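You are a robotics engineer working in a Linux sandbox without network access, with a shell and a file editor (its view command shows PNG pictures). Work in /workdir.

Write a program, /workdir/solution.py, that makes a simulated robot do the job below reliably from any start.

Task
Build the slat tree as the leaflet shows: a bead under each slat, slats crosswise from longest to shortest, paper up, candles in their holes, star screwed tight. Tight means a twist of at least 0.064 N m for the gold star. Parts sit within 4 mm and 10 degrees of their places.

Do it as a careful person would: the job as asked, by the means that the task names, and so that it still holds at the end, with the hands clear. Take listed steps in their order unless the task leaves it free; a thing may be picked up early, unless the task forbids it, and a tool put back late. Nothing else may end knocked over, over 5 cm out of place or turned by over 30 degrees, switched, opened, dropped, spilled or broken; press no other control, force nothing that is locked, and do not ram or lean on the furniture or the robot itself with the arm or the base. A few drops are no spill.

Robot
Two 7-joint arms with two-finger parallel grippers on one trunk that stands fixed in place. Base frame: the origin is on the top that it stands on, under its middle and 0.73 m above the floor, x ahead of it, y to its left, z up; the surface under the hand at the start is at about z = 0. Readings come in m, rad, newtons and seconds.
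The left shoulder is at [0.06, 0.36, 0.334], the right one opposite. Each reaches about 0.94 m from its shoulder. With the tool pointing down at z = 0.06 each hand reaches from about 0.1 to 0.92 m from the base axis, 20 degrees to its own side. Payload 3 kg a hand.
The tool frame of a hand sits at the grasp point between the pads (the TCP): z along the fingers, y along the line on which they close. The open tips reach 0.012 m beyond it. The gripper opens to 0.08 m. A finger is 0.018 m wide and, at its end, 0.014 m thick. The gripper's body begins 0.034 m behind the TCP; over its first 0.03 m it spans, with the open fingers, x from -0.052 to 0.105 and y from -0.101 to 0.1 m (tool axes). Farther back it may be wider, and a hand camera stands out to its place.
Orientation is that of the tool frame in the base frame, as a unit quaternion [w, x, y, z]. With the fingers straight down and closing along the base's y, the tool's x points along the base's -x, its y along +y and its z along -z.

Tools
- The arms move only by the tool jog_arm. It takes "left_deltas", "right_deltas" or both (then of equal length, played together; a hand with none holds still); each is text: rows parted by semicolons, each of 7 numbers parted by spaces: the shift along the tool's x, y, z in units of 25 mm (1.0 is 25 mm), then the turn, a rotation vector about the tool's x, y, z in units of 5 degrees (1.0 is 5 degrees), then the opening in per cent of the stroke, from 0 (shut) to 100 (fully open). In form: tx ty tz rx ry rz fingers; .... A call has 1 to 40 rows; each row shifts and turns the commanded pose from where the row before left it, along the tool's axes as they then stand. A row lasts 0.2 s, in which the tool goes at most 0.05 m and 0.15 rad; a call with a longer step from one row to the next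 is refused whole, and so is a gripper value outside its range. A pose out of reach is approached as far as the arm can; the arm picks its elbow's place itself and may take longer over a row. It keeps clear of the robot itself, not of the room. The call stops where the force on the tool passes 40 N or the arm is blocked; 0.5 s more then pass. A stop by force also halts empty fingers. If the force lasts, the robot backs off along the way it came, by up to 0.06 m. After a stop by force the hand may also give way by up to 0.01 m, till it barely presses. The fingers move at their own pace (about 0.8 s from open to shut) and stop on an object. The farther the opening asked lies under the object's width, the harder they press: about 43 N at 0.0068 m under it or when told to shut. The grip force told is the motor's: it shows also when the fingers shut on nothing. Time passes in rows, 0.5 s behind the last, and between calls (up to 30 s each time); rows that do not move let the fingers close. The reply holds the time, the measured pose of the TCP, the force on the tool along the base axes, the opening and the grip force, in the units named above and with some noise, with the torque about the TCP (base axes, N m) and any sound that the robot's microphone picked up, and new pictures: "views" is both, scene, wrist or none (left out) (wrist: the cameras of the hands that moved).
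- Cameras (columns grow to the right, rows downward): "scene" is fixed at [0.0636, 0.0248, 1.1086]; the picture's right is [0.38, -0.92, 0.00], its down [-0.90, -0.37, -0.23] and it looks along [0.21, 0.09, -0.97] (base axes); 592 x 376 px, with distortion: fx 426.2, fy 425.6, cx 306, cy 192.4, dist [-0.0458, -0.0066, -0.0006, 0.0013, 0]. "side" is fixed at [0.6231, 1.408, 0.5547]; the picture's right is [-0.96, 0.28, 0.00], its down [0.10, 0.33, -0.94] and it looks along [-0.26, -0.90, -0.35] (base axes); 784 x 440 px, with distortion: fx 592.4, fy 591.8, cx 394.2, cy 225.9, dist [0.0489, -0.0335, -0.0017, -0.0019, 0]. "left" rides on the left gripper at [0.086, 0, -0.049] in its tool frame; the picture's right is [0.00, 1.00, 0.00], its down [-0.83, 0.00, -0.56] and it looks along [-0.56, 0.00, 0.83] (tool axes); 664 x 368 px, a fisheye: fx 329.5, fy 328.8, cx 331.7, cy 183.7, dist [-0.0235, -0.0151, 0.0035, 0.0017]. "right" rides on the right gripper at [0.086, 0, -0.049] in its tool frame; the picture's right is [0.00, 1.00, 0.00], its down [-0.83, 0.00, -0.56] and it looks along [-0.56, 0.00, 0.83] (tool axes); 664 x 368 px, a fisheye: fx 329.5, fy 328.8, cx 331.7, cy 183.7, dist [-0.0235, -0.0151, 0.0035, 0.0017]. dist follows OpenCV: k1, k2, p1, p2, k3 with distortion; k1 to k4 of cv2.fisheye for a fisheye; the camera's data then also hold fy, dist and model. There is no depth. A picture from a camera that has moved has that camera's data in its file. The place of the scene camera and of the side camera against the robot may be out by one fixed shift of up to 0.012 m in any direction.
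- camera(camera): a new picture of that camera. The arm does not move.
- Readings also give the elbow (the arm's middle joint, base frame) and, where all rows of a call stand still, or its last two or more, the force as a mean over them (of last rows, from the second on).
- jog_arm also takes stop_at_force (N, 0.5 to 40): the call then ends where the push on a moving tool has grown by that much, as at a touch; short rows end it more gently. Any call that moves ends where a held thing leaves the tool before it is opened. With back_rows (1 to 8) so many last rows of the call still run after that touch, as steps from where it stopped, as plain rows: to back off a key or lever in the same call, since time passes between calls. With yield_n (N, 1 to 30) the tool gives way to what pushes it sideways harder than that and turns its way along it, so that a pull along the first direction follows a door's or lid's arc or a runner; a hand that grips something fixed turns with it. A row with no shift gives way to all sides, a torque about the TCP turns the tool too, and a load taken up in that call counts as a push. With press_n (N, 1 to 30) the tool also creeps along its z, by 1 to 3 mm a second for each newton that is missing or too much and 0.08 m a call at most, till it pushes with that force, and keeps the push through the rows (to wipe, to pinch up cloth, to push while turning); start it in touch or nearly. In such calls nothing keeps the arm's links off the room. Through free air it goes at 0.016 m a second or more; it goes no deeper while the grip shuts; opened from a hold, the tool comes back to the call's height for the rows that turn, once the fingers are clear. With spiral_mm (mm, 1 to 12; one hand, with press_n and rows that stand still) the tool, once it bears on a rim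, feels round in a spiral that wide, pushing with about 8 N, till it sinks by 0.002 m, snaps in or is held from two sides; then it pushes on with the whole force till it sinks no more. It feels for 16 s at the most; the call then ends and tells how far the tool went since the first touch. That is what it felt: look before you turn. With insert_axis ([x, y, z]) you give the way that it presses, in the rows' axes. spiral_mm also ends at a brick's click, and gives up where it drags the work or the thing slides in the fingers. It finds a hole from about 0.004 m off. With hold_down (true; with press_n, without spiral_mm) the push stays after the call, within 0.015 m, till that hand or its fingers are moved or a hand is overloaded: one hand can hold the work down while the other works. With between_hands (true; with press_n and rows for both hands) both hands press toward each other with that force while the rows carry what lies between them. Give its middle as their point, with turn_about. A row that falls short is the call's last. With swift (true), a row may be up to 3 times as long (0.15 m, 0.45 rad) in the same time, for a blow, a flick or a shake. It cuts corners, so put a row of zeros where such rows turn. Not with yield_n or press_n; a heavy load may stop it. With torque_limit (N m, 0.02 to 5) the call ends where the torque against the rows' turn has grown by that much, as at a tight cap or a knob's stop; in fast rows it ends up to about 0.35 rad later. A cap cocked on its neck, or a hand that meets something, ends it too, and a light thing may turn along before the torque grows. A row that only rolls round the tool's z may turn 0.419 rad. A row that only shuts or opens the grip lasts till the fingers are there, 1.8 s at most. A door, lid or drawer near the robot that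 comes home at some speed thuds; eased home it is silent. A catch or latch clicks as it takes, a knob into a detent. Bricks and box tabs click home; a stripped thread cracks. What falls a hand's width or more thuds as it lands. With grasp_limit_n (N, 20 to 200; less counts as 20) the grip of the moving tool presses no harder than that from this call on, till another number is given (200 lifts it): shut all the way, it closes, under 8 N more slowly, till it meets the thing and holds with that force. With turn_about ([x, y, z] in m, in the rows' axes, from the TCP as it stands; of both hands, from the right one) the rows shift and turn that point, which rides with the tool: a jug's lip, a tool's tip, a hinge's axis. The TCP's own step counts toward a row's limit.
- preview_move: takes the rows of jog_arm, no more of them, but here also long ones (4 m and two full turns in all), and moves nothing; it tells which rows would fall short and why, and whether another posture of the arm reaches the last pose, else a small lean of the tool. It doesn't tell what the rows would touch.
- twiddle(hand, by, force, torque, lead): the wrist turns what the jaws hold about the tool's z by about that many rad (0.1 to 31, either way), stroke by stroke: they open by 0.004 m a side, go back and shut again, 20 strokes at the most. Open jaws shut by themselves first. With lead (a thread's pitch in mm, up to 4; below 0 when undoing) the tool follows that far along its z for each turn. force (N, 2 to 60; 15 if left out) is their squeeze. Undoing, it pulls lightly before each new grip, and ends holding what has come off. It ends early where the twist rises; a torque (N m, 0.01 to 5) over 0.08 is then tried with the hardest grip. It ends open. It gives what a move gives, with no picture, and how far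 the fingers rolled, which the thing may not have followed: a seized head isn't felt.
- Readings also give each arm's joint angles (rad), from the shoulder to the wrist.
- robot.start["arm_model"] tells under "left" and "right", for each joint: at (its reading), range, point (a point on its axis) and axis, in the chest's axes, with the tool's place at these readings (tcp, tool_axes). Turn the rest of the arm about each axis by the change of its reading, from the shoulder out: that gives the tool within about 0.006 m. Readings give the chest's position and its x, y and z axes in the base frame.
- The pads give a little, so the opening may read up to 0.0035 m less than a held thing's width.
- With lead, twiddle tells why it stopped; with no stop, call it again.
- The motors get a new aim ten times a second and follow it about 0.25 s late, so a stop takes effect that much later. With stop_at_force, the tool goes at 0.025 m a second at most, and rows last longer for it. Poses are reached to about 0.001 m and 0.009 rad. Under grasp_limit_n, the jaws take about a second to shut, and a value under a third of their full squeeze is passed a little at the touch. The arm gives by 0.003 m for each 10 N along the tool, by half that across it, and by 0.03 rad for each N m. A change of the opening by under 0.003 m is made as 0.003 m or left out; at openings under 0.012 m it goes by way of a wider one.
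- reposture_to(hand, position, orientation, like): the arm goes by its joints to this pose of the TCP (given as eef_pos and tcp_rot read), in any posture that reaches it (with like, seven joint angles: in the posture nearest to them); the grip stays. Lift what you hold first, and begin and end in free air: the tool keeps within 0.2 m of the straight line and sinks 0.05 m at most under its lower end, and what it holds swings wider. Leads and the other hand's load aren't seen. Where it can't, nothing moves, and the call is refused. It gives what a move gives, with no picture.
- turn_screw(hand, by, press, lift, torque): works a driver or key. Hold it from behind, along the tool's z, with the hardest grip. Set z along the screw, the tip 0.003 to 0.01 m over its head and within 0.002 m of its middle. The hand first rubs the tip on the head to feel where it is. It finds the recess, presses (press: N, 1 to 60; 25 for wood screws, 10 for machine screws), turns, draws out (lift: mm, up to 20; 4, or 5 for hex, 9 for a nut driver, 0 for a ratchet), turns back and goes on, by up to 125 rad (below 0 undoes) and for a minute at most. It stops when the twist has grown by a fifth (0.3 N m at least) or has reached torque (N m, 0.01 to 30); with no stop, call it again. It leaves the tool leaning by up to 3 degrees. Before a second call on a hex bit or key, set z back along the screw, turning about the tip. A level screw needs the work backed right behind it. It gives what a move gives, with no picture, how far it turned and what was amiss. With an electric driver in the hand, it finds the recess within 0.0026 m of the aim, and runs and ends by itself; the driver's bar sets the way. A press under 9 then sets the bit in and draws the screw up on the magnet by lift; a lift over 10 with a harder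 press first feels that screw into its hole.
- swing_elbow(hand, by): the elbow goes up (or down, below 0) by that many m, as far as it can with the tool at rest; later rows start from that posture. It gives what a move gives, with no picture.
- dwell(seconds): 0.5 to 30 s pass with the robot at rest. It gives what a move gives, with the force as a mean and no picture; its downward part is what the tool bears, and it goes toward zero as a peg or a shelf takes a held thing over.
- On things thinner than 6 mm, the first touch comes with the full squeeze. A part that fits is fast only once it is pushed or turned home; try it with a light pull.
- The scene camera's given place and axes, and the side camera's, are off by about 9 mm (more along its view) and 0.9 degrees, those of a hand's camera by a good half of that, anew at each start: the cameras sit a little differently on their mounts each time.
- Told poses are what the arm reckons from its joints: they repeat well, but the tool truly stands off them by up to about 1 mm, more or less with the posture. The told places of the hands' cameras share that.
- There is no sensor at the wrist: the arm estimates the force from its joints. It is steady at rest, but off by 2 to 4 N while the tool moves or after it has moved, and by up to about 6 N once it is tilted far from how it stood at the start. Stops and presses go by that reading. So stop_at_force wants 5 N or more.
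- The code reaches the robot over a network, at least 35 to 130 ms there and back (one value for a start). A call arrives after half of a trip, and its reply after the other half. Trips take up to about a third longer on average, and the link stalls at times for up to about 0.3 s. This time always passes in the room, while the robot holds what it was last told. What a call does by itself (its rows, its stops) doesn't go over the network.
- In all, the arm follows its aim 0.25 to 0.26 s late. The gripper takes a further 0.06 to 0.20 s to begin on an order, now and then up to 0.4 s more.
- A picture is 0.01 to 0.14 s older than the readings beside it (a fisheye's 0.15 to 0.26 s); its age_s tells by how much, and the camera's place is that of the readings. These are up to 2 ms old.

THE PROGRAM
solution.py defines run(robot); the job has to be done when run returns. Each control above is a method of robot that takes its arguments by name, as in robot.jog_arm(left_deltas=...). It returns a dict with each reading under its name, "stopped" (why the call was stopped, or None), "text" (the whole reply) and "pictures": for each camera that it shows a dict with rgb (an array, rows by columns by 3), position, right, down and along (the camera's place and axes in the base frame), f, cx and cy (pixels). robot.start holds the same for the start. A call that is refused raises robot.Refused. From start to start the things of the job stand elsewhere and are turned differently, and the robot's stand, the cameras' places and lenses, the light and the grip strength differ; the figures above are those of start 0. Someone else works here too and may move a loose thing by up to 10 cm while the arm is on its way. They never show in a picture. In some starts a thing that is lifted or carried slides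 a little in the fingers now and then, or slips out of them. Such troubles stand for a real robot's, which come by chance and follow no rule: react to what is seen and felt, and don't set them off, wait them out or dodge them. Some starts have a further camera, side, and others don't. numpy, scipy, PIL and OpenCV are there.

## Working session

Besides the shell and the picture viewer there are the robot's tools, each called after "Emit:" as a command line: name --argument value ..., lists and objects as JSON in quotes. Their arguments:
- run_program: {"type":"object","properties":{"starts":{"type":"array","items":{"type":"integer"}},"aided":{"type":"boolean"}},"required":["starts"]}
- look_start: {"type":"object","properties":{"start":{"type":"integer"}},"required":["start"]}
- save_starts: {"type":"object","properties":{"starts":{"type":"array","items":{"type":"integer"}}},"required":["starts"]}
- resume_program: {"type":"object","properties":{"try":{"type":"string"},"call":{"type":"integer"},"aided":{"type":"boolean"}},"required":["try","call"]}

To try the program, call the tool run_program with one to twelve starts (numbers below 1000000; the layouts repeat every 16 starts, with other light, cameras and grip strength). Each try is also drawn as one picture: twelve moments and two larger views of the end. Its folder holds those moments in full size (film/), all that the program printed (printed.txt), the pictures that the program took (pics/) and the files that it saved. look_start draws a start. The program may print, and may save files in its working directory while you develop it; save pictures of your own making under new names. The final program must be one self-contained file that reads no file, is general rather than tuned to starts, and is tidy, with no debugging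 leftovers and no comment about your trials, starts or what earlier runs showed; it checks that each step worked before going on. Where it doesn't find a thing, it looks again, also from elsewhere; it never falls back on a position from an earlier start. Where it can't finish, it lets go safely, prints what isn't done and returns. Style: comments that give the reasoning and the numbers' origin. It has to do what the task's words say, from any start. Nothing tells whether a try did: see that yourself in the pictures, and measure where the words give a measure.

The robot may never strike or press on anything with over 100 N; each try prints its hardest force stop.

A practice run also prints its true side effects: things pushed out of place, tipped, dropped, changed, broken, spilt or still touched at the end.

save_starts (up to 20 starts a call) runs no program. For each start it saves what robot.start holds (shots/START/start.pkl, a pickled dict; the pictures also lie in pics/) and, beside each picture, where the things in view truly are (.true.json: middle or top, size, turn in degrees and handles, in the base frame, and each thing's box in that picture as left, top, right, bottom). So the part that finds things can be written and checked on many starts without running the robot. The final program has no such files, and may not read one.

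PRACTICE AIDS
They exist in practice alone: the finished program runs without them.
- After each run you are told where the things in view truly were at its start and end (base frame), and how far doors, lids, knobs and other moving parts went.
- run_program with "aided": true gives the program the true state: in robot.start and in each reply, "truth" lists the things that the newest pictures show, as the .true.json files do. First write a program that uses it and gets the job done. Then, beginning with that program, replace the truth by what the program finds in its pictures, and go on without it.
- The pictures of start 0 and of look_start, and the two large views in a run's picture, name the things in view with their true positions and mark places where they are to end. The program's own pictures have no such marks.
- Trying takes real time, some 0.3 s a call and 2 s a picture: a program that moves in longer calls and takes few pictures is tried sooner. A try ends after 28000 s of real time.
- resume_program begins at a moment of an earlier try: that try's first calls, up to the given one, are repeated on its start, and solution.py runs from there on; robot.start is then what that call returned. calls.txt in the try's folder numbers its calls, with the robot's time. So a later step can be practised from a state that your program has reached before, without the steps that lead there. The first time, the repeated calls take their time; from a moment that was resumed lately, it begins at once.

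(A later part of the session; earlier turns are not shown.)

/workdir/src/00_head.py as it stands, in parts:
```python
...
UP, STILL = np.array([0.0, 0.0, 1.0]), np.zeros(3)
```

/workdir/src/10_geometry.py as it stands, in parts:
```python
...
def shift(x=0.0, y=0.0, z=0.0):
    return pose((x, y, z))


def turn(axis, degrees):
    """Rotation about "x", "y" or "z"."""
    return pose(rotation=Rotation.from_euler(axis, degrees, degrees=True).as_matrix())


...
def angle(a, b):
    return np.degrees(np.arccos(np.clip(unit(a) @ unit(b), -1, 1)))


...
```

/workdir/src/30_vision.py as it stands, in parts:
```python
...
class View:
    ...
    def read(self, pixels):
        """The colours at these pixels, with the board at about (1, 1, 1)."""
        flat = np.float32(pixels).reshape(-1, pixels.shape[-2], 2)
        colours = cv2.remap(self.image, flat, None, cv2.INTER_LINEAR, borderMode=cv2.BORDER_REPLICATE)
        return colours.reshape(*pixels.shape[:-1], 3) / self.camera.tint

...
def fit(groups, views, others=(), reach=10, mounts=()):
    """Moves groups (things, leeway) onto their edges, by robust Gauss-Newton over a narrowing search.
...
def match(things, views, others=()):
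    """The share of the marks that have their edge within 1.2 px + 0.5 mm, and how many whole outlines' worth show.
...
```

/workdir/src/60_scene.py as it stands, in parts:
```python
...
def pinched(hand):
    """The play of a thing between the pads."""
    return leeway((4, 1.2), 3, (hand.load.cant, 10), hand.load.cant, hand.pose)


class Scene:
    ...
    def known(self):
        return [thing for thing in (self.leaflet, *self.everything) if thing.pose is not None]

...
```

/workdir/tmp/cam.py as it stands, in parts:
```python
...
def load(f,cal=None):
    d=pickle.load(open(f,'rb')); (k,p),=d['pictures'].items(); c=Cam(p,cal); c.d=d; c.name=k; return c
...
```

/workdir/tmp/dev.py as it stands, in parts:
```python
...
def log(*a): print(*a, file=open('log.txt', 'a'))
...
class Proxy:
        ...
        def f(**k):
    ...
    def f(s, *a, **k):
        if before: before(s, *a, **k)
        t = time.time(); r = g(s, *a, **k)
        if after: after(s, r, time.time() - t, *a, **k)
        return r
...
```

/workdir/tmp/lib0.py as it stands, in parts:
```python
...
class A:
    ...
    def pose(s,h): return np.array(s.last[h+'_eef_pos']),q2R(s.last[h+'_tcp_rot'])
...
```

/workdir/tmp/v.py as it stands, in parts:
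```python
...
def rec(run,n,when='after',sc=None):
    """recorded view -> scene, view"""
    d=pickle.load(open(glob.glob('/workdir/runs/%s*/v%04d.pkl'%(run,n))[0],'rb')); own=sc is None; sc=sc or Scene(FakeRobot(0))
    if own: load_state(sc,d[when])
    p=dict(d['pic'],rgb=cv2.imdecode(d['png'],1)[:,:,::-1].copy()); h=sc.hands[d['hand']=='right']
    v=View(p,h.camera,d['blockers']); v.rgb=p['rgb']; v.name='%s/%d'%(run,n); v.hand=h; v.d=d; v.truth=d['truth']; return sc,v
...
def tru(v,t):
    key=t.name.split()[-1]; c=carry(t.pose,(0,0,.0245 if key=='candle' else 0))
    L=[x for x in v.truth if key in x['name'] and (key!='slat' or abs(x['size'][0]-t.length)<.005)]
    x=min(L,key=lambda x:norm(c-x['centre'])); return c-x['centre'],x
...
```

```bash
cd /workdir && cat src/20_things.py && cat tmp/ed.py && cat tmp/kall.sh && cat tmp/kinx.py
```

```text
# ---------------------------------------------------------------------------------------------
# The things: sizes (measured in the hand cameras' pictures), solids and ways to grip them
# ---------------------------------------------------------------------------------------------

BOARD = 0.009  # height of the work board above the table
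SLAT_LENGTHS = (0.23, 0.2, 0.17, 0.14, 0.11, 0.08)
HOLE = 0.01  # depth of a candle's hole
TIP = 0.012  # the finger tips reach this far beyond the TCP
ROUND = np.array([turn("z", yaw) for yaw in range(0, 360, 15)])


def downward(yaw=0.0, lean=0.0):
    """Fingers down. At yaw 0 the camera is on the robot's side; a lean above 0 raises the camera."""
    return turn("z", yaw) @ turn("y", 180 + lean)


def pinch(point, yaw, lean, depth, across=0.0):
    """The tool pose that has `point` between the pads, `depth` from the tips, `across` toward the camera."""
    return pose(point) @ downward(yaw, lean) @ shift(-across, 0, depth - TIP)


# What shows of a thing is a list of outlines. "solid": the silhouette of the points' convex hull;
# "face" and "hole": a loop with the colour inside or outside it, which shows where it runs anticlockwise.
Outline = collections.namedtuple("Outline", "kind colour points")
Grasp = collections.namedtuple("Grasp", "cost tool width")  # the tool's pose is in the thing's frame


def rings(*profile, x=0.0, count=24):
    """Circles about z, one for each (radius, height)."""
    around = np.arange(count) * 2 * np.pi / count
    return np.concatenate([np.c_[x + r * np.cos(around), r * np.sin(around), np.full(count, z)] for r, z in profile])


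def frames(*profile):
    """Rectangles about z, one for each (half length, half width, height)."""
    return np.array([(a * x, b * y, z) for x, y, z in profile for a, b in ((1, 1), (-1, 1), (-1, -1), (1, -1))])


class Thing:
    name, colour = "", ""
    solid, outlines = [], []  # for keeping clear of it, and for seeing it
    sure = 0.75  # the share of its outlines that must show; it shows 0.1 to 0.2 more, look-alikes that much less
    rests, yaws = [np.eye(4)], range(0, 180, 5)  # the ways it can lie on a flat top, and the turns to search
    cant = 1.5  # degrees by which it may sit askew between the pads
    glimpse = 0.4  # so much of its outline has to show in a close picture, whose edge cuts off what is long or held
    flat = 5  # degrees within which it is taken to lie flat
    twins = np.array([np.eye(4), turn("z", 180)])  # the turns that leave it as it was
    handles = []  # the grasps by which the wrist turns it about the rod's axis
    rolls = ()  # degrees by which the hand may be rolled as it shuts on it; the pads then square it

    def __init__(self, T=None):
        self.pose = T

    def at(self, T):
        """A stand-in that lies at this pose."""
        other = copy.copy(self)
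        other.pose = T
        return other

    def body(self):
        return moved(self.pose, self.solid)

    @property
    def place(self):
        return self.pose[:3, 3]

    def points(self):
        return np.concatenate([outline.points for outline in self.outlines])

    def serves(self, grasp):
        """Whether it can be put in its place from this grasp, with that place in the camera's view."""
        return angle(grasp[:3, 2], -UP) < 42

    def tops(self, ahead):
        """Points on its top by which a finger can drag it ahead without its rolling or swerving."""
        return []

    def nearest(self, seat):
        """The seat, turned as the thing now is."""
        return min(seat @ self.twins, key=lambda twin: apart(twin, self.pose)[1])


class Bead(Thing):
    """A barrel about z, with its origin in the middle."""
    name, colour, cant = "bead", "red", 8
    rests, yaws = [shift(z=0.0075), shift(z=0.015) @ turn("x", 90)], range(0, 180, 30)
    twins = ROUND
    solid = drum(0.015, (-0.0075, 0.0075))
    bulge = [(0.015 - 0.0026 * abs(h) ** 3.5, 0.0075 * h) for h in np.linspace(-1, 1, 7)]
    outlines = [Outline("solid", "red", rings(*bulge)),
                *(Outline("hole", "red", rings((0.0091, 0.0075 * side))[::side]) for side in (1, -1))]

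    def grasps(self):
        """On a leaning finger the bead sits toward the low corner."""
        leans = (0, 8, -8, 15, -15, 22, -22, 26, -26, 30, -30, 38, 45, -50)
        for yaw, lean, depth in itertools.product(np.arange(0, 360, 7.5), leans, (0.006, 0.0045, 0.003)):
            across = 0.002 if lean == 0 else -0.004 * lean / 45
            cost = abs(lean) / 15 + (0.006 - depth) * 400 + 3 * (yaw % 15 > 0)
            yield Grasp(cost, pinch((0, 0, 0), yaw, lean, depth, across), 0.03)

    def tops(self, ahead):
        return self.place + rings((0.005, 0.0075), count=8) if abs(self.pose[2, 2]) > 0.99 else []


class Slat(Thing):
    """Its length along x, the paper toward z, the origin in the middle."""
    colour, glimpse = "green", 0.15
    rests = [shift(z=0.006), shift(z=0.015) @ turn("x", 90)]
    rolls = (6, -6)  # lifts one end of the palm over the candles in their rack
    handles = [Grasp(0, pinch((0, 0, 0), yaw, 0, 0.003), 0.03) for yaw in (0, 180)]

    def __init__(self, length, T=None):
        super().__init__(T)
        self.length = length
        self.name = f"{length * 1000:.0f} mm slat"
        self.solid = block((-length / 2, length / 2), (-0.015, 0.015), (-0.006, 0.006))
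        # The bottoms of the candles' holes, in the three longest slats.
        self.sockets = [(side * (length / 2 - 0.013), 0, 0.006 - HOLE) for side in (-1, 1) if length > 0.15]
        # The holes are snug: a candle tips the slat by 8 degrees, till that binds on the rod, and only then goes in.
        self.give = np.radians(8) * (length / 2 - 0.013) - 0.001
        self.outlines = [Outline("solid", "green", frames((length / 2, 0.015, -0.006), (length / 2, 0.015, 0.006))),
                         Outline("hole", "green", frames((0.0064, 0.0064, 0.006))),
                         *(Outline("hole", "green", rings((0.00595, 0.006), x=at[0], count=16)) for at in self.sockets)]

    def grasps(self):
        """Best near the middle, with the square hole a little toward the camera, where it shows."""
        end, places = self.length / 2 - 0.009, np.arange(-0.097, 0.1, 0.015)
        places, leans = [*places[np.abs(places) < end - 0.005], end, -end], (0, 15, -15, 23, 30, 40)
        for side, lean, ahead, room in itertools.product((1, -1), leans, places, (0.0015, 0.0048)):
            sin, cos = np.sin(np.radians(abs(lean))), np.cos(np.radians(lean))
            depth = (0.006 - room - 0.009 * sin) / cos
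            cost = abs(lean) / 15 + abs(ahead - 0.008) * (40 if ahead > 0 else 55) + (room - 0.0015) * 300
            yield Grasp(cost, pinch((side * ahead, 0, 0), 90 - 90 * side, lean, depth), 0.03)

    def tops(self, ahead):
        along = ahead @ self.pose[:3, 0]
        shares = (0.3, 0) if abs(along) > 0.8 else ()
        return [carry(self.pose, (np.sign(along) * share * self.length, 0, 0.006)) for share in shares]


class Candle(Thing):
    """Stands along z on its origin."""
    name, colour, sure, flat, glimpse = "candle", "wax", 0.62, 12, 0.2
    rests, yaws = [shift(z=0.0055) @ turn("y", 90), shift(z=0.0005)], range(0, 360, 15)
    twins = ROUND
    solid = drum(0.0055, (0, 0.037), boxes=2) + drum(0.002, (0.037, 0.049), boxes=2)
    outlines = [Outline("solid", "wax", rings((0.0039, 0), (0.0055, 0.0016), (0.0055, 0.0371))),
                Outline("solid", "gold", rings((0.0012, 0.0371), (0.0027, 0.042), (0.0003, 0.0493), count=12))]
    on_paper = [outlines[0]._replace(colour="wax on paper")]

    def grasps(self):
        """With the camera low the hand leans out of the tree, and sees the candle's foot."""
        for yaw, lean in itertools.product(range(0, 360, 15), (-22, -14, -30, -10)):
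            yield Grasp(abs(lean + 22) / 10, pinch((0, 0, 0.031), yaw, lean, 0.007), 0.011)
        # One that lies is taken by its lower end, which leaves room for the other hand.
        for twin, yaw, lean in itertools.product(self.twins, (-90, 90), (0, 15, -15, 30, -30, 45)):
            tool = pinch((0, 0, 0), yaw, lean, 0.004 - abs(lean) * 0.00006, -np.clip(lean / 6000, -0.005, 0.005))
            yield Grasp(3 + 2 * (yaw > 0) + abs(lean) / 8, twin @ shift(z=0.007) @ turn("x", -90) @ tool, 0.011)


class Star(Thing):
    """From the hub's underside along z to the top point; the plate's faces look along y."""
    name, colour, sure, flat, glimpse = "star", "gold", 0.72, 0, 0.3
    rests, yaws = [shift(z=0.012) @ turn("x", 97), np.eye(4)], range(0, 360, 8)
    handles = [Grasp(0, pinch((0, 0, 0.039), yaw, 0, 0.007), 0.01) for yaw in (0, 180)]
    solid = drum(0.011, (0, 0.012)) + block((-0.027, 0.027), (-0.0042, 0.0042), (0.011, 0.062))
    ray = np.array([(x, y, z) for x, z in ((0, -0.004), (0.0075, 0.0103), (0, 0.0276), (-0.0075, 0.0103))
                    for y in (-0.0042, 0.0042)])
    outlines = [Outline("solid", "gold", points) for points in
                [rings((0.0109, 0), (0.0109, 0.012)), rings((0.005, 0.012), (0.004, 0.022), count=8),
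                 *map(carry, (shift(z=0.0341) @ turn("y", 72 * i) for i in range(5)), [ray] * 5)]]

    def grasps(self):
        """Only from the top, by the plate's faces, can the wrist screw it on.

        Lying, it is taken by the hub, with hand and camera out of the way of the hand that takes over.
        The dearer grips, such as from end to end, only do for laying it down elsewhere.
        """
        faces = [turn("z", yaw) @ turn("x", -90) for yaw in (0, 180)]
        leans = (0, 10, -10, -20, -30)
        for face, side, inward, depth in itertools.product(faces, (-1, 1), leans, (0.009, 0.007, 0.005)):
            tool = shift(z=0.0005 - 0.0002 * max(inward, 0)) @ face @ pinch((0, 0, 0), 90 * side, -side * inward, depth)
            yield Grasp(abs(inward) / 10 + (0.009 - depth) * 300 + 12 * (side > 0 or inward > 0), tool, 0.022)
        yield from self.handles
        for face, yaw, lean, depth in itertools.product(faces, (0, 180), (0, 15, -15, 30), (0.007, 0.005, 0.003)):
            tool = shift(z=0.0308) @ face @ pinch((0, 0, 0), yaw, lean, depth)
            yield Grasp(12 + abs(lean) / 10 + (0.007 - depth) * 300, tool, 0.0615)


class Foot(Thing):
    """The foot with its square rod; the origin is on the board."""
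    name, colour, sure, yaws = "foot", "white", 0.7, [0]
    radius, top, shoulder, stud = 0.058, 0.036, 0.201, 0.209
    handles = [Grasp(0, pinch((0, 0, 0.194), yaw, 0, 0.007), 0.012) for yaw in range(0, 360, 90)]  # over the top bead
    solid = drum(radius, (0, top)) + block((-0.006, 0.006), (-0.006, 0.006), (top, stud))
    outlines = [Outline("face", "white", rings((radius - 0.0003, top - 0.0007), count=64)),
                Outline("solid", "wood",
                        frames((0.006, 0.006, top), (0.006, 0.006, 0.197), (0.0042, 0.0042, shoulder))),
                Outline("solid", "white", rings((0.003, shoulder), (0.003, stud), count=12))]


class Rack(Thing):
    """The candles' rack, along x; the origin is on the board."""
    name, colour, sure = "rack", "wood", 0.45
    solid = block((-0.126, 0.126), (-0.015, 0.015), (0, 0.012))
    outlines = [Outline("solid", "wood", frames((0.126, 0.015, 0), (0.126, 0.015, 0.012)))]
    sockets = 0.042 * (np.arange(6) - 2.5)


class Leaflet(Thing):
    """The origin is the middle of its lower edge. Board, walls and bin stand fixed around it."""
    name, colour = "leaflet", "white"
    sheet = shift(z=0.0035) @ turn("y", 29.6)
    solid = (block((-0.001, 0.008), (-0.213, 0.213), (0, 0.302), sheet)
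             + block((0.004, 0.06), (-0.213, 0.213), (0, 0.2), sheet))
    outlines = [Outline("face", "white", carry(sheet @ shift(z=0.151) @ turn("y", -90), frames((0.151, 0.2107, 0))))]
    board = (-0.345, 0.205), (-0.44, 0.44)
    ground = block(*board, (-0.05, 0)) + block((-0.8, 0.2), (-0.8, 1), (-0.1, -BOARD))
    # Triangulated from the hand cameras: back wall, right wall, bin, the wall shelf over it, the shelf's
    # slanting brackets, and the dresser with lamp and peg rail behind the right arm.
    room = (block((0.2, 0.4), (-1, 1.2), (-0.1, 1.2)) + block((-1.2, 0.4), (-1, -0.8), (-0.1, 1.2))
            + block((-0.05, 0.2), (0.46, 0.8), (0, 0.15)) + block((-0.37, 0.2), (0.39, 1.2), (0.78, 0.9))
            + block((-0.55, 0), (0.49, 1.1), (-0.02, 0.2), shift(0.2, 0, 0.53) @ turn("y", 30.5))
            + block((-1.4, -0.74), (-0.8, -0.33), (-0.1, 0.66)))
def sub(f,a,b):
    import glob
    f=glob.glob('/workdir/src/%s*'%f)[0] if len(f)==2 else f
    s=open(f).read(); assert s.count(a)==1,(f,s.count(a),a); open(f,'w').write(s.replace(a,b))
def between(f,a,z,b):
    import glob
    f=glob.glob('/workdir/src/%s*'%f)[0] if len(f)==2 else f
    s=open(f).read(); assert s.count(a)==1,(f,s.count(a),a); i=s.index(a); j=s.index(z,i+1) if z else len(s); open(f,'w').write(s[:i]+b+s[j:])
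#!/bin/bash
cd /workdir; export OMP_NUM_THREADS=1 OPENBLAS_NUM_THREADS=1
o=""; L=""; for a in "$@"; do case $a in -*) o="$o $a";; *) L="$L $a";; esac; done
echo ${L:-$(seq 0 15)} | tr ' ' '\n' | xargs -P2 -n1 python tmp/kin.py $o
Job.tree_hangs=lambda s,h:True
Scene.find_foot=lambda *a:None
Scene.place_tree=lambda *a:None
def find_star(s,views):
    s.scene.star.pose=pose(carry(s.scene.foot.pose,(0,0,s.star_height()-.003)))@turn('z',heading(s.scene.star.pose))
Job.find_star=find_star
def turn_home(s,h): h.spin(25,s.scene.star.place,rate=2,press_n=1); return True
Job.turn_home=turn_home
Job.tipped=lambda s,slat,socket,view:slat.pose@turn('y',np.sign(socket[0])*2)
def _press(g,s,h,slat,socket,seated): g(s,h,slat,socket,seated); return 0
wrapm(Job,'press_candle',_press)
def _feel(g,s,h,slat,socket): a,b=h.grip,slat.pose; g(s,h,slat,socket); h.grip,slat.pose=a,b; h.follow()
wrapm(Job,'feel_candle',_feel)
wrapm(Job,'move_tree',lambda g,s,by,slide=STILL:(say('  == swivel %.0f at %d/%d'%(by,len(s.scene.stack),len(s.scene.lit)),slide*1000),g(s,by,slide))[1])
```

```bash
cd /workdir && cat tmp/dev.py && cat tmp/v.py && ls -t tmp | head -20 && ls runs | tail -60 | tr '\n' ' '
```

```text
# ===== dev wrapper =====
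import pickle, time, traceback, os
np.set_printoptions(precision=1, suppress=True, linewidth=220)
D = dict(n=0, pend=[], t0=time.time(), truth=None, ck={})
def log(*a): print(*a, file=open('log.txt', 'a'))
def dump_state(sc, job=None):
    E = [sc.leaflet] + sc.everything; ix = lambda t: next(i for i, e in enumerate(E) if e is t)
    return dict(poses=[None if t.pose is None else t.pose.copy() for t in E], stack=[ix(t) for t in sc.stack], lit=[(ix(s), x, ix(c)) for (s, x), c in sc.lit.items()],
                cal=sc.calibrated, bias=[(h.bias.copy(), np.linalg.qr(h.sightings, mode='r')) for h in sc.hands], readings={k: v for k, v in sc.readings.items() if k not in ('pictures', 'text')},
                hands=[(h.opening, ix(h.load) if h.load else None, h.grip, h.width, h.camera.correction.copy(), h.camera.tint.copy()) for h in sc.hands],
                job={k: v for k, v in vars(job).items() if k not in ('scene', 'pressed')} if job else {})
def load_state(sc, st):
    E = [sc.leaflet] + sc.everything
    for t, p in zip(E, st['poses']): t.pose = None if p is None else p.copy()
    sc.stack = [E[i] for i in st['stack']]; sc.lit = {(E[s], E[s].sockets[x[0] > 0]): E[c] for s, x, c in [(s, (float(x[0]),), c) for s, x, c in st['lit']]}; sc.calibrated = st['cal']; sc.readings = st['readings']
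    for h, (o, l, g, w, c, t) in zip(sc.hands, st['hands']):
        h.opening, h.load, h.grip, h.width = o, None if l is None else E[l], g, w; h.camera.correction[:] = c; h.camera.tint[:] = t
    for h, (b, g) in zip(sc.hands, st.get('bias', [])): h.bias, h.sightings = b, g
def flush():
    for rec, view in D['pend']:
        rec.update(after=dump_state(D['sc']), correction=view.camera.correction.copy(), blockers=view.blockers)
        pickle.dump(rec, open('v%04d.pkl' % rec['n'], 'wb'))
    D['pend'] = []
class Proxy:
    def __init__(s, r): s.r = r; s.start = r.start; s.Refused = r.Refused
    def __getattr__(s, m):
        def f(**k):
            flush(); D['n'] += 1
            try: r = getattr(s.r, m)(**k)
            except s.r.Refused as e: log('   #%d %s REFUSED %s' % (D['n'], m, str(e)[:150]), np.array(k.get('position', 0)) * 1000, np.round(k.get('like', 0), 2).tolist(), 'from', [h.q.round(2).tolist() for h in D['sc'].hands]); raise
            if m == 'camera': D['truth'] = r.get('truth'); log('   #%d camera %s' % (D['n'], k['camera']))
            elif m not in ('dwell', 'preview_move'):
                h = k.get('hand') or ('left' if 'left_deltas' in k else 'right')
                log('   #%d %s %s t=%.0f' % (D['n'], m[:4], h[0], r['clock']), np.array(r[h + '_eef_pos']) * 1000, 'F', np.array(r[h + '_force']), 'Tz %.2f' % r[h + '_wrist_torque'][2], 'gap %.1f' % (r[h + '_finger_gap'] * 1000),
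                    *['%s=%s' % (a[:5], b) for a, b in k.items() if a in ('stop_at_force', 'press_n', 'torque_limit')], ('STOP ' + r['stopped'][:110]) if r['stopped'] else '', r.get('heard') or '')
            return r
        return f
def err(t):
    if not D['truth'] or t.pose is None: return ''
    key = t.name.split()[-1]; c = carry(t.pose, (0, 0, .0245 if key == 'candle' else 0))
    L = [x for x in D['truth'] if key in x['name'] and (key != 'slat' or abs(x['size'][0] - t.length) < .005)]
    if not L: return ''
    x = min(L, key=lambda x: norm(c - x['centre']))
    return 'ERR %s tilt %.0f/%s' % ((c - x['centre']) * 1000, angle(t.pose[:3, 2], UP), x['tilt']) + (' yaw %.1f' % wrap(heading(t.pose) - x['yaw'], 180) if key == 'slat' else '')
def wrapm(cls, name, after=None, before=None):
    g = getattr(cls, name)
    def f(s, *a, **k):
        if before: before(s, *a, **k)
        t = time.time(); r = g(s, *a, **k)
        if after: after(s, r, time.time() - t, *a, **k)
        return r
    setattr(cls, name, f)
_match = match
def match(*a, **k):
    r = _match(*a, **k); D['m'] = D.get('m', []) + [r]; return r
def shares(): m, D['m'] = D.get('m', []), []; return ' '.join('%.2f/%.2f' % x[:2] for x in m[:8]) + ('..%d' % len(m) if len(m) > 8 else '')
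def told(s, r, dt, thing, *a, **k): log('     fit', thing.name, r, shares(), '' if thing.pose is None else '%s h%.1f' % (thing.place * 1000, heading(thing.pose)), err(thing))
wrapm(Scene, 'choose', told, lambda *a, **k: shares()); wrapm(Scene, 'confirm', told, lambda *a, **k: shares())
def viewed(h, view, dt, p):
    q = {k: v for k, v in p.items() if k != 'rgb'}
    D['pend'].append((dict(n=D['n'], hand=h.name, pic=q, png=cv2.imencode('.png', p['rgb'][:, :, ::-1])[1], before=dump_state(h.scene), truth=D['truth']), view))
wrapm(Hand, 'view', viewed)
wrapm(Fetcher, 'best_way', lambda s, r, dt, thing, *a, **k: log('     way', thing.name, '%.1fs' % dt, r and '%s cost %.1f grasp %.1f lean %.0f yaw %.0f' % (r.hand.name, r.cost, r.grasp.cost, angle(-r.pick.tool[:3, 2], UP), heading(r.pick.tool @ turn('z', 180)))))
wrapm(Job, 'move_tree', before=lambda s, by, slide=STILL: log('  == swivel', by, slide * 1000))
wrapm(Job, 'unblock', before=lambda s, t: log('  == Job.unblock'))
for _n in ('lay_aside', 'hand_over', 'unblock', 'push'): wrapm(Fetcher, _n, before=lambda s, *a, _n=_n, **k: log('  ==', _n))
wrapm(Scene, 'survey', lambda s, r, dt: log('  surveyed %.0fs missing' % dt, [t.name for t in s.missing()], len(s.stack), len(s.lit)))
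def stepped(job):
    D['ck'][D['n']] = dump_state(job.scene, job); pickle.dump(D['ck'], open('ck.pkl', 'wb'))
    log('STEP', len(job.scene.stack), len(job.scene.lit), 'call', D['n'], 't=%.0f' % job.scene.readings['clock'], 'real %.0f cpu %.0f' % (time.time() - D['t0'], time.process_time()))
    if len(job.scene.stack) + len(job.scene.lit) >= STOP: raise SystemExit
wrapm(Job, 'step', before=stepped)
def treed(s, r, dt, views, *a, **k):
    h = next((h for h in s.hands if h.load), None); x = ''
    if h: x = 'held-rod(tool) %s grip %s' % (h.pose[:3, :3].T @ ((h.load.place - carry(s.foot.pose, (0, 0, .2))) * [1000, 1000, 0]), (inv(h.pose) @ h.load.pose)[:3, 3] * 1000)
    if s.star_is_on(): x += ' star %s' % ((inv(s.foot.pose) @ s.star.pose)[:3, 3] * 1000) + ' h%.0f' % heading(s.star.pose)
    log('     tree', len(views), shares(), s.foot.place * 1000, 'h%.1f tilt %.2f' % (heading(s.foot.pose), angle(s.foot.pose[:3, 2], UP)), x)
wrapm(Scene, 'fit_tree', treed, lambda *a, **k: shares())
wrapm(Hand, 'move', lambda h, r, dt, *g, **k: g and log('       off', (h.pose[:3, 3] - g[-1][:3, 3]) * 1000, '%.1f' % apart(h.pose, g[-1])[1], 'roll %.0f' % h.roll))
def camlog(s, *a, **k): log('     cams', *[np.r_[h.camera.correction[:3, 3] * 1000, np.degrees(rotvec(h.camera.correction)) * 10] for h in s.hands], s.foot.place * 1000, 'bias', *[h.bias * 1000 for h in s.hands])
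wrapm(Scene, 'calibrate_closely', camlog, camlog)
wrapm(Job, 'press_candle', lambda s, r, dt, *a: log('     pressed %.1f' % (r * 1000)))
_ji = Job.__init__
def _jinit(s, sc):
    _ji(s, sc)
    if RESUME:
        s.pressed = set(sc.lit); s.home = D['job'].get('home'); s.home = pose(sc.foot.place) @ turn('z', s.home) if np.isscalar(s.home) else s.home; s.tight = D['job'].get('tight', False)
Job.__init__ = _jinit
_ti = Trouble.__init__
Trouble.__init__ = lambda s, m: (log('  TROUBLE', m), _ti(s, m))[1]
_si = Scene.__init__
def _sinit(s, robot):
    _si(s, robot); D['sc'] = s
    if RESUME:
        def miss(r):
            if 'left_eef_pos' in robot.start: return abs(pickle.load(open('/workdir/runs/%s/ck.pkl' % r[0], 'rb'))[r[1]]['readings']['clock'] - robot.start['clock'])
            try: return norm(np.array(pickle.load(open('/workdir/runs/%s/v%04d.pkl' % r, 'rb'))['pic']['position']) - list(robot.start['pictures'].values())[0]['position'])
            except OSError: return 9
        r = min(RESUME, key=miss); log('RESUME', r, miss(r))
        st = pickle.load(open('/workdir/runs/%s/ck.pkl' % r[0], 'rb'))[r[1]]; load_state(s, st); D['n'] = r[1]; D['job'] = st['job']
        def skip(*a): del s.survey
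        s.survey = skip
Scene.__init__ = _sinit
_run = run
def run(robot):
    if 'arm_model' not in robot.start: robot.start.update({k: v for k, v in pickle.load(open('/workdir/shots/0/start.pkl', 'rb')).items() if k != 'pictures'})
    try: _run(Proxy(robot))
    except SystemExit: pass
    except Exception: log(traceback.format_exc()); print('CRASH', traceback.format_exc()[-600:])
    flush(); log('END real %.0f cpu %.0f calls %d' % (time.time() - D['t0'], time.process_time(), D['n']))
wrapm(Scene, 'place_tree', lambda s, r, dt, *a: log('     placed', shares(), s.foot.place * 1000, 'h%.1f' % s.tree_heading(), 'true', ['%.0f' % wrap(t['yaw'], 90) for t in D['truth'] or [] if 'slat' in t['name']][:2]), lambda *a: shares())
def felt0(s, hand, slat, socket): D['g'] = hand.grip; D['sl'] = carry(slat.pose, socket)
def felt(s, r, dt, hand, slat, socket):
    R = turn('z', heading(hand.pose))[:3, :3]
    log('     felt foot', (hand.pose[:3, :3] @ (hand.grip - D['g'])[:3, 3]) @ R * 1000, 'hole', (carry(slat.pose, socket) - D['sl']) @ R * 1000)
wrapm(Job, 'feel_candle', felt, felt0)
import glob,pickle,json,time,sys
exec(''.join(open(f).read() for f in sorted(glob.glob('/workdir/src/*.py'))))
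np.set_printoptions(precision=2,suppress=True,linewidth=200)
class FakeRobot:
    class Refused(Exception): pass
    def __init__(s,layout=0): s.start=pickle.load(open('/workdir/shots/%d/start.pkl'%layout,'rb'))
_p=FakeRobot().start
MOUNT=inv(pose(_p['left_eef_pos'],Rotation.from_quat(np.roll(_p['left_tcp_rot'],-1)).as_matrix()))@pose(_p['pictures']['left']['position'],Rotation.from_matrix(np.array([_p['pictures']['left'][k] for k in('right','down','along')]).T).as_matrix())
def loadview(sc,f,gap=.08):
    d=pickle.load(open(f,'rb')); (k,p),=d['pictures'].items(); h=sc.hands[k=='right']
    C=pose(p['position'],Rotation.from_matrix(np.array([p['right'],p['down'],p['along']]).T).as_matrix())
    T=C@inv(MOUNT); r={}
    for hh,TT,q in ((h,T,h.arm.postures(T[None])[0][0,0]),(h.other,h.other.arm.tools(h.other.rest[None])[0],h.other.rest)):
        r.update({hh.name+'_eef_pos':TT[:3,3],hh.name+'_tcp_rot':np.roll(Rotation.from_matrix(TT[:3,:3]).as_quat(),1),hh.name+'_finger_gap':gap,hh.name+'_joint angles':q})
    sc.readings=r; v=h.view(p); v.rgb=p['rgb']; v.d=d; v.name=f.split('/')[-1][:-4]; v.hand=h; return v
def draw(view,things,others=(),z=2,crop=None):
    im=cv2.resize(view.rgb[:,:,::-1],None,fx=z,fy=z,interpolation=cv2.INTER_CUBIC); P=[]
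    for t in things:
        m=marks(t,view,others); o=edges(m,view,4); ok=np.abs(o)<1.2+.0005*norm(m.slopes,axis=1); P+=list(m.pixels)
        for p,g in zip(m.pixels,ok): cv2.circle(im,tuple(((p+.5)*z*16-8).astype(int)),16,(255,255,0) if g else (255,0,255),-1,cv2.LINE_AA,4)
    if crop:
        c=(np.min(P,0)+np.max(P,0))/2*z if P else np.array([300,200])*z; im=cv2.getRectSubPix(im,crop,tuple(map(float,c)))
    cv2.putText(im,view.name,(5,15),0,.5,(0,255,255)); return im
def sheet(ims,cols,out='/workdir/tmp/a.png'):
    while len(ims)%cols: ims.append(0*ims[0])
    cv2.imwrite(out,np.vstack([np.hstack(ims[i:i+cols]) for i in range(0,len(ims),cols)]))
def truth(layout):
    seen={}
    for f in glob.glob(f'/workdir/shots/{layout}/pics/*.true.json'):
        for t in json.load(open(f))['things']: seen[(t['name'],tuple(t.get('centre',t.get('top',[]))))]=t
    return list(seen.values())
NAMES={'longest':0,'extra long':1,'long':2,'medium':3,'short':4,'shortest':5}
def truethings(layout):
    B,S,C=[],[],[]
    for t in truth(layout):
        c=np.array(t['centre']); n=t['name']
        if 'bead' in n: x=Bead(pose(c)); B.append(x)
        elif 'slat' in n: x=Slat(t['size'][0],pose(c)@turn('z',t['yaw'])); S.append(x)
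        elif 'candle' in n: x=Candle(pose(c-[0,0,.0245])); C.append(x)
        x.true=t
    return B,sorted(S,key=lambda s:-s.length),sorted(C,key=lambda s:-s.place[1])
def survey(s):
    sc=Scene(FakeRobot(s%16)); return sc,{n:loadview(sc,f'/workdir/runs/026_start{s}/{n}.pkl') for n in 'L0 R0 L1 L2 L3 L4 R1 R2 R3 R4'.split()}
def cams(sc): return ' '.join(str(np.r_[h.camera.correction[:3,3]*1000,np.degrees(rotvec(h.camera.correction))]) for h in sc.hands)
def residuals(t,views,others,reach=4):
    R=[]
    for v in views:
        m=marks(t,v,others); o=edges(m,v,reach); P=carry(inv(t.pose),m.points); n=unit(m.slopes)@t.pose[:3,:3]
        R.append(np.c_[P*1000,n,o,o/norm(m.slopes,axis=1)*1000,m.weights.sum(1)>1])
    return np.concatenate(R)
def rep(name,R,**sel):
    print(name,*['| %s n%d f%.2f %.2fpx %.2fmm sd%.2f'%(k,m.sum(),np.isfinite(R[m,6]).mean(),np.nanmedian(R[m,6]),np.nanmedian(R[m,7]),1.48*np.nanmedian(np.abs(R[m,6]-np.nanmedian(R[m,6])))) for k,m in sel.items() if m.sum()>3])
def close(f,gap=.044):
    sc=Scene(FakeRobot(0)); w=pickle.load(open('/workdir/tmp/W.pkl','rb'))[0]
    for h,c in zip(sc.hands,w['cal']): h.camera.correction[:]=c
    v=loadview(sc,f'/workdir/runs/{f[:3]}_start0/{f[4:]}.pkl',gap); T=[]
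    for n,p in v.d.get('things',[]):
        T.append(Slat(int(n.split()[0])/1000,p) if 'slat' in n else dict(bead=Bead,foot=Foot,rack=Rack,candle=Candle,star=Star)[n](p))
    return v,T
def rect(v,T,xs,ys,z,res=.0001):
    x,y=np.meshgrid(np.arange(*xs,res),np.arange(*ys,res)); return np.uint8(np.clip(v.read(v.project(carry(T,np.dstack([x,y,0*x+z]))))*150,0,255))[:,:,::-1].copy()
def tune(build,x0,cases,rounds=6,reach=4):
    """cases: (thing, leeway, views, others). joint GN on dims (mm) + poses"""
    x=np.array(x0,float); base=[c[0].pose.copy() for c in cases]
    for it in range(rounds):
        rows=[];miss=[];n=len(x)+6*len(cases); prior=np.zeros(n); pr=np.zeros(n); pr[:len(x)]=1/1.5**2; prior[:len(x)]=x-x0
        for i,(t,lw,views,oth) in enumerate(cases):
            sl=slice(len(x)+6*i,len(x)+6*i+6); pr[sl]=1/np.diag(lw)**2; prior[sl]=np.r_[t.place-base[i][:3,3],rotvec(t.pose@inv(base[i]))]
            for v in views:
                t.outlines=build(*x/1000); m=marks(t,v,oth); o=edges(m,v,reach if it>1 else 2*reach); g=np.isfinite(o)
                if g.sum()<3: continue
                J=np.zeros((len(o),n)); J[:,sl]=np.c_[m.slopes,np.cross(m.points-t.place,m.slopes)]
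                for k in range(len(x)):
                    y=x.copy(); y[k]+=.02; t.outlines=build(*y/1000); m2=marks(t,v,oth)
                    if not len(m2.pixels): continue
                    j=norm(m.pixels[:,None]-m2.pixels,axis=2).argmin(1); d=((m2.pixels[j]-m.pixels)*m.normals).sum(1); J[:,k]=np.where(norm(m2.pixels[j]-m.pixels,axis=1)<.4,d/.02,0)
                rows.append(J[g]); miss.append(o[g])
        J=np.concatenate(rows); r=np.concatenate(miss); step=np.zeros(n)
        for s in (4,2,1,1):
            Wt=J.T/(1+((r-J@step)/s)**2)**2; H=Wt@J+np.diag(pr); step=np.linalg.solve(H,Wt@r-pr*prior)
        x+=step[:len(x)]
        for i,(t,*_) in enumerate(cases): P=pose(t.place); t.pose=P@twist(step[len(x)+6*i:][:6])@inv(P)@t.pose; t.outlines=build(*x/1000)
    print(x,'+-',np.sqrt(np.diag(inv(H))[:len(x)]),'mad %.2f'%np.median(abs(r))); 
    for c,b in zip(cases,base): print('   ',c[2][0].name,(c[0].place-b[:3,3])*1000,'%.1f'%apart(c[0].pose,b)[1],'%.2f'%match([c[0]],c[2],c[3]).share)
    return x
_dev=open('/workdir/tmp/dev.py').read(); exec(_dev[_dev.index('def dump_state'):_dev.index('def flush')])
def rec(run,n,when='after',sc=None):
    """recorded view -> scene, view"""
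    d=pickle.load(open(glob.glob('/workdir/runs/%s*/v%04d.pkl'%(run,n))[0],'rb')); own=sc is None; sc=sc or Scene(FakeRobot(0))
    if own: load_state(sc,d[when])
    p=dict(d['pic'],rgb=cv2.imdecode(d['png'],1)[:,:,::-1].copy()); h=sc.hands[d['hand']=='right']
    v=View(p,h.camera,d['blockers']); v.rgb=p['rgb']; v.name='%s/%d'%(run,n); v.hand=h; v.d=d; v.truth=d['truth']; return sc,v
def recs(run): return sorted(int(f[-8:-4]) for f in glob.glob('/workdir/runs/%s*/v*.pkl'%run))
def tru(v,t):
    key=t.name.split()[-1]; c=carry(t.pose,(0,0,.0245 if key=='candle' else 0))
    L=[x for x in v.truth if key in x['name'] and (key!='slat' or abs(x['size'][0]-t.length)<.005)]
    x=min(L,key=lambda x:norm(c-x['centre'])); return c-x['centre'],x
def ckpt(run,n):
    sc=Scene(FakeRobot(0)); load_state(sc,pickle.load(open(glob.glob('/workdir/runs/%s*/ck.pkl'%run)[0],'rb'))[n]); return sc
a.png
src049
src046
src045
src044
src043
src042
src041
e48b.py
k6.py
g1.py
k5.py
e48.py
cov9.txt
e47b.py
kinx.py
cov2.py
dev.py
e47.py
cov.py
041_start53 041_start54 041_start55 041_start56 041_start57 041_start58 041_start59 041_start67 042_start52 043_start60 043_start61 043_start62 043_start63 043_start64 043_start65 043_start66 043_start70 043_start72 043_start73 043_start75 043_start83 044_start100 044_start101 044_start103 044_start104 044_start105 044_start106 044_start107 044_start108 044_start111 044_start118 044_start96 044_start99 045_start321 045_start322 045_start323 045_start324 045_start326 045_start327 045_start328 045_start329 045_start331 045_start332 045_start333 045_start334 046_start400 046_start402 046_start404 046_start405 046_start406 046_start407 046_start408 046_start409 046_start410 046_start411 046_start412 046_start415 047_start328 048_start321 049_start321 
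```

```bash
cd /workdir && cat > tmp/k7.py <<'EOF'
exec(open('/workdir/tmp/v.py').read())
import re
out=[]
for run in sys.argv[1:]:
    L=open('/workdir/runs/%s/log.txt'%run).read().split('\n')
    for i,l in enumerate(L[:-2]):
        m=re.match(r'\s+#(\d+) camera',l)
        if m and 'fit candle' in L[i+1] and ' tree ' in L[i+2] and 'held' in L[i+2]:
            n=int(m.group(1))
            sc,v=rec(run,n,'before'); h=v.hand; t=h.load
            if t is None: continue
            tool=h.pose; base=tool@h.grip
            slips=[np.eye(4),*(turn("y",s) for s in (12,-12,25,-25)),*(shift(x/1000,0,z/1000) for x in (0,8,-8,16,-16) for z in (0,6))]
            R=[]
            for s in slips:
                t.pose=tool@s@h.grip; fit([([t],pinched(h))],[v],sc.known()); f=match([t],[v],sc.known())
                e=tru(v,t) if v.truth else (np.zeros(3),dict(tilt=-1))
                R.append((f.share,f.seen,norm(t.place-base[:3,3])*1000,angle(t.pose[:3,2],base[:3,2]),angle(t.pose[:3,2],UP),norm(e[0])*1000,e[1]['tilt']))
            R=np.array(R,float); out.append((run,n,R)); b=R[:,0].argmax()
            print(run[-3:],n,'first %.2f d%.1f a%.0f tilt%.0f e%.1f'%tuple(R[0,[0,2,3,4,5]]),'| best #%d'%b,'%.2f d%.1f a%.0f tilt%.0f e%.1f true %.0f'%tuple(R[b,[0,2,3,4,5,6]]),flush=True)
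pickle.dump(out,open('/workdir/tmp/k7_%s.pkl'%sys.argv[1],'wb'))
EOF
export OMP_NUM_THREADS=1 OPENBLAS_NUM_THREADS=1
(python tmp/k7.py 049_start321 048_start321 045_start322 045_start323 045_start324 045_start326 > tmp/k7a.txt 2>&1 &
python tmp/k7.py 045_start327 045_start329 045_start331 045_start332 045_start333 045_start334 > tmp/k7b.txt 2>&1; wait); cat tmp/k7a.txt tmp/k7b.txt
```

```text
321 497 first 0.93 d1.3 a4 tilt4 e2.3 | best #2 0.94 d2.0 a1 tilt1 e1.5 true 0
321 510 first 0.68 d2.9 a2 tilt2 e6.1 | best #2 0.94 d7.5 a6 tilt6 e1.4 true 6
321 579 first 0.95 d0.9 a2 tilt2 e3.0 | best #4 0.97 d1.8 a5 tilt6 e0.8 true 2
321 592 first 0.93 d6.5 a1 tilt1 e2.1 | best #14 0.93 d7.3 a2 tilt2 e2.4 true 3
321 619 first 0.87 d1.8 a3 tilt3 e88.9 | best #2 0.91 d2.4 a1 tilt1 e88.6 true 1
321 663 first 0.80 d2.0 a0 tilt1 e87.5 | best #0 0.80 d2.0 a0 tilt1 e87.5 true 2
321 676 first 0.72 d1.8 a1 tilt1 e86.9 | best #9 0.75 d1.4 a0 tilt1 e86.9 true 2
321 497 first 0.94 d2.3 a2 tilt2 e1.9 | best #14 0.94 d3.1 a1 tilt1 e2.1 true 1
321 510 first 0.94 d5.9 a0 tilt0 e2.8 | best #0 0.94 d5.9 a0 tilt0 e2.8 true 3
321 529 first 0.91 d6.5 a7 tilt7 e0.8 | best #9 0.93 d7.1 a6 tilt6 e1.3 true 6
322 350 first 0.94 d3.4 a2 tilt2 e2.7 | best #4 0.95 d3.7 a3 tilt3 e1.9 true 0
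322 376 first 0.85 d2.5 a3 tilt4 e3.8 | best #2 0.87 d3.0 a2 tilt2 e2.5 true 1
322 402 first 0.90 d3.9 a1 tilt1 e4.9 | best #0 0.90 d3.9 a1 tilt1 e4.9 true 0
322 432 first 0.94 d2.3 a3 tilt4 e2.7 | best #2 0.94 d3.0 a3 tilt2 e1.0 true 1
322 457 first 0.94 d3.4 a2 tilt2 e89.2 | best #0 0.94 d3.4 a2 tilt2 e89.2 true 1
322 482 first 0.87 d3.8 a4 tilt3 e89.1 | best #9 0.88 d4.5 a0 tilt0 e89.6 true 1
323 348 first 0.96 d3.1 a3 tilt3 e3.4 | best #1 0.96 d1.9 a13 tilt13 e6.1 true 0
323 373 first 0.83 d3.1 a1 tilt2 e1.2 | best #2 0.88 d3.3 a1 tilt1 e0.9 true 1
323 399 first 0.93 d3.6 a3 tilt3 e2.8 | best #10 0.94 d4.4 a1 tilt1 e2.7 true 1
323 427 first 0.76 d2.7 a3 tilt3 e2.0 | best #7 0.76 d5.6 a13 tilt13 e2.7 true 0
323 451 first 0.96 d2.3 a5 tilt4 e89.1 | best #10 0.96 d3.0 a2 tilt2 e88.9 true 1
323 480 first 0.88 d2.2 a0 tilt1 e88.0 | best #2 0.90 d2.3 a2 tilt1 e87.7 true 1
324 320 first 0.96 d2.5 a5 tilt4 e2.7 | best #0 0.96 d2.5 a5 tilt4 e2.7 true 1
324 346 first 0.82 d0.9 a3 tilt3 e2.2 | best #14 0.85 d1.8 a0 tilt0 e2.3 true 1
324 371 first 0.79 d1.9 a4 tilt4 e1.8 | best #1 0.81 d1.3 a4 tilt3 e0.9 true 1
324 402 first 0.87 d0.9 a6 tilt7 e3.3 | best #1 0.96 d1.3 a10 tilt10 e4.2 true 0
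324 428 first 0.87 d0.9 a4 tilt4 e88.1 | best #9 0.89 d1.7 a2 tilt2 e87.9 true 0
324 460 first 0.93 d2.9 a2 tilt2 e88.4 | best #14 0.93 d4.4 a1 tilt1 e88.3 true 4
326 447 first 0.85 d1.6 a3 tilt3 e1.2 | best #14 0.87 d2.4 a3 tilt3 e2.2 true 1
326 474 first 0.86 d1.6 a8 tilt8 e3.5 | best #9 0.95 d3.1 a4 tilt4 e3.2 true 1
326 499 first 0.93 d1.3 a3 tilt3 e2.2 | best #9 0.96 d1.7 a3 tilt3 e0.6 true 0
326 543 first 0.89 d3.0 a4 tilt4 e3.5 | best #2 0.93 d4.3 a1 tilt1 e2.4 true 0
326 582 first 0.89 d2.4 a5 tilt5 e87.6 | best #9 0.93 d3.7 a1 tilt1 e87.1 true 3
326 607 first 0.90 d1.8 a4 tilt4 e88.2 | best #2 0.93 d2.5 a2 tilt1 e87.9 true 0
327 319 first 0.97 d1.1 a4 tilt4 e4.3 | best #2 0.97 d1.8 a1 tilt1 e3.5 true 0
327 347 first 0.91 d3.2 a1 tilt1 e2.0 | best #9 0.93 d2.3 a4 tilt4 e1.0 true 1
327 388 first 0.92 d2.9 a3 tilt3 e3.7 | best #0 0.92 d2.9 a3 tilt3 e3.7 true 1
327 417 first 0.91 d2.2 a4 tilt4 e0.5 | best #10 0.93 d3.1 a2 tilt2 e1.7 true 0
327 443 first 0.88 d2.5 a4 tilt4 e89.0 | best #6 0.90 d2.8 a4 tilt4 e89.0 true 1
327 484 first 0.84 d2.9 a1 tilt0 e85.9 | best #9 0.85 d2.0 a1 tilt1 e86.0 true 1
329 331 first 0.95 d1.5 a2 tilt2 e1.8 | best #0 0.95 d1.5 a2 tilt2 e1.8 true 1
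329 359 first 0.93 d1.7 a2 tilt2 e2.2 | best #10 0.93 d2.0 a1 tilt1 e2.2 true 0
329 400 first 0.96 d1.3 a2 tilt2 e1.5 | best #0 0.96 d1.3 a2 tilt2 e1.5 true 1
329 429 first 0.96 d1.3 a4 tilt4 e2.8 | best #2 0.97 d1.6 a2 tilt2 e2.4 true 1
329 470 first 0.80 d1.8 a5 tilt5 e87.7 | best #2 0.83 d2.5 a2 tilt2 e87.4 true 1
329 497 first 0.91 d0.6 a9 tilt9 e88.0 | best #1 0.91 d1.2 a4 tilt4 e89.3 true 0
331 324 first 0.94 d2.4 a2 tilt2 e2.4 | best #2 0.95 d2.9 a0 tilt0 e2.0 true 0
331 351 first 0.88 d1.1 a4 tilt4 e1.4 | best #14 0.92 d2.2 a1 tilt1 e1.2 true 1
331 391 first 0.87 d1.1 a9 tilt8 e5.5 | best #10 0.89 d2.5 a3 tilt3 e1.9 true 0
331 420 first 0.91 d1.4 a3 tilt3 e1.5 | best #14 0.93 d2.1 a1 tilt1 e1.3 true 1
331 446 first 0.87 d0.8 a7 tilt7 e87.3 | best #9 0.94 d2.0 a2 tilt2 e87.8 true 2
331 487 first 0.93 d1.7 a3 tilt3 e89.1 | best #6 0.93 d1.5 a3 tilt3 e89.1 true 1
332 314 first 0.97 d2.2 a3 tilt3 e2.8 | best #2 0.97 d2.7 a1 tilt1 e2.3 true 1
332 340 first 0.91 d2.9 a2 tilt2 e1.7 | best #14 0.95 d3.5 a1 tilt1 e1.7 true 1
332 366 first 0.84 d2.4 a2 tilt1 e2.5 | best #2 0.84 d2.5 a3 tilt3 e2.1 true 0
332 394 first 0.92 d1.9 a5 tilt5 e2.0 | best #2 0.94 d2.9 a1 tilt1 e1.0 true 1
332 421 first 0.88 d1.2 a5 tilt5 e89.3 | best #6 0.90 d2.2 a4 tilt4 e89.9 true 0
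332 445 first 0.80 d1.7 a7 tilt7 e87.2 | best #6 0.91 d3.4 a4 tilt4 e88.2 true 2
333 333 first 0.83 d1.6 a2 tilt2 e4.9 | best #9 0.96 d2.9 a1 tilt1 e1.8 true 0
333 366 first 0.82 d3.3 a3 tilt3 e4.8 | best #14 0.95 d1.3 a1 tilt1 e1.7 true 1
333 396 first 0.85 d2.3 a1 tilt1 e2.7 | best #2 0.89 d2.7 a3 tilt3 e2.3 true 1
333 426 first 0.82 d0.6 a5 tilt5 e3.6 | best #10 0.89 d1.6 a3 tilt3 e1.2 true 0
333 439 first 0.84 d3.6 a6 tilt6 e2.2 | best #2 0.89 d4.0 a6 tilt6 e1.5 true 7
333 471 first 0.70 d1.2 a9 tilt9 e88.4 | best #14 0.82 d3.3 a0 tilt0 e89.5 true 1
333 495 first 0.83 d1.0 a5 tilt4 e90.1 | best #2 0.84 d1.3 a6 tilt6 e89.9 true 2
334 356 first 0.97 d2.3 a3 tilt3 e3.8 | best #0 0.97 d2.3 a3 tilt3 e3.8 true 1
334 380 first 0.96 d2.8 a4 tilt4 e2.8 | best #2 0.96 d3.7 a0 tilt0 e2.0 true 1
334 406 first 0.94 d3.4 a0 tilt0 e1.9 | best #14 0.94 d4.4 a2 tilt2 e1.9 true 1
334 435 first 0.84 d1.2 a1 tilt1 e0.6 | best #1 0.85 d2.5 a11 tilt10 e1.2 true 0
334 462 first 0.92 d3.2 a2 tilt2 e88.0 | best #0 0.92 d3.2 a2 tilt2 e88.0 true 1
334 486 first 0.78 d3.4 a1 tilt1 e87.4 | best #14 0.96 d4.0 a1 tilt1 e86.8 true 2
```

```bash
cd /workdir && cat > tmp/k8.py <<'EOF'
import pickle,glob,numpy as np
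A=sum([pickle.load(open(f,'rb')) for f in glob.glob('/workdir/tmp/k7_*.pkl')],[])
def pol(R,order,margin,stop):
    best,w=.52-margin,None;n=0
    for i in order:
        n+=1
        if R[i,0]>best+margin:
            best,w=R[i,0],i
            if best>stop: break
    return w,n
for name,order,margin,stop in [('now',range(15),0,.72),('a',range(15),.04,.9),('b',[0,2,1,4,3,*range(5,15)],.04,.9),('c',[0,2,1,4,3,*range(5,15)],.02,.88),('d',[0,2,1,4,3,*range(5,15)],0,.85),('e',[0,2,1,4,3,*range(5,15)],.03,.85),('f',[0,2,1,4,3,*range(5,15)],0,.72)]:
    E=[];T=[];N=[]
    for run,n,R in A:
        w,k=pol(R,order,margin,stop);N.append(k)
        if R[w,5]<50: E.append(R[w,5]);T.append(abs(R[w,4]-R[w,6]))
        else: T.append(R[w,4])
    print(name,'pos mean %.1f'%np.mean(E),np.sort(E)[-4:].round(1),'tilt mean %.1f'%np.mean(T),np.sort(T)[-5:].round(0),'n %.1f'%np.mean(N))
EOF
python tmp/k8.py
```

```text
now pos mean 2.7 [4.9 4.9 5.5 7.3] tilt mean 3.1 [ 7.  7.  8.  9. 10.] n 1.1
a pos mean 2.5 [4.3 4.9 5.5 5.6] tilt mean 2.9 [ 8.  9. 10. 10. 10.] n 6.9
b pos mean 2.5 [4.3 4.9 5.5 5.6] tilt mean 2.8 [ 8.  9. 10. 10. 10.] n 6.9
c pos mean 2.5 [4.3 4.9 5.5 5.6] tilt mean 3.0 [ 8.  9. 10. 10. 10.] n 4.6
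d pos mean 2.5 [4.3 4.9 5.5 5.6] tilt mean 3.2 [ 9. 10. 10. 10. 13.] n 3.2
e pos mean 2.5 [4.3 4.9 5.5 5.6] tilt mean 3.3 [ 8.  9. 10. 10. 28.] n 3.4
f pos mean 2.6 [4.8 4.9 4.9 5.5] tilt mean 2.9 [ 7.  7.  8.  9. 10.] n 1.0
```

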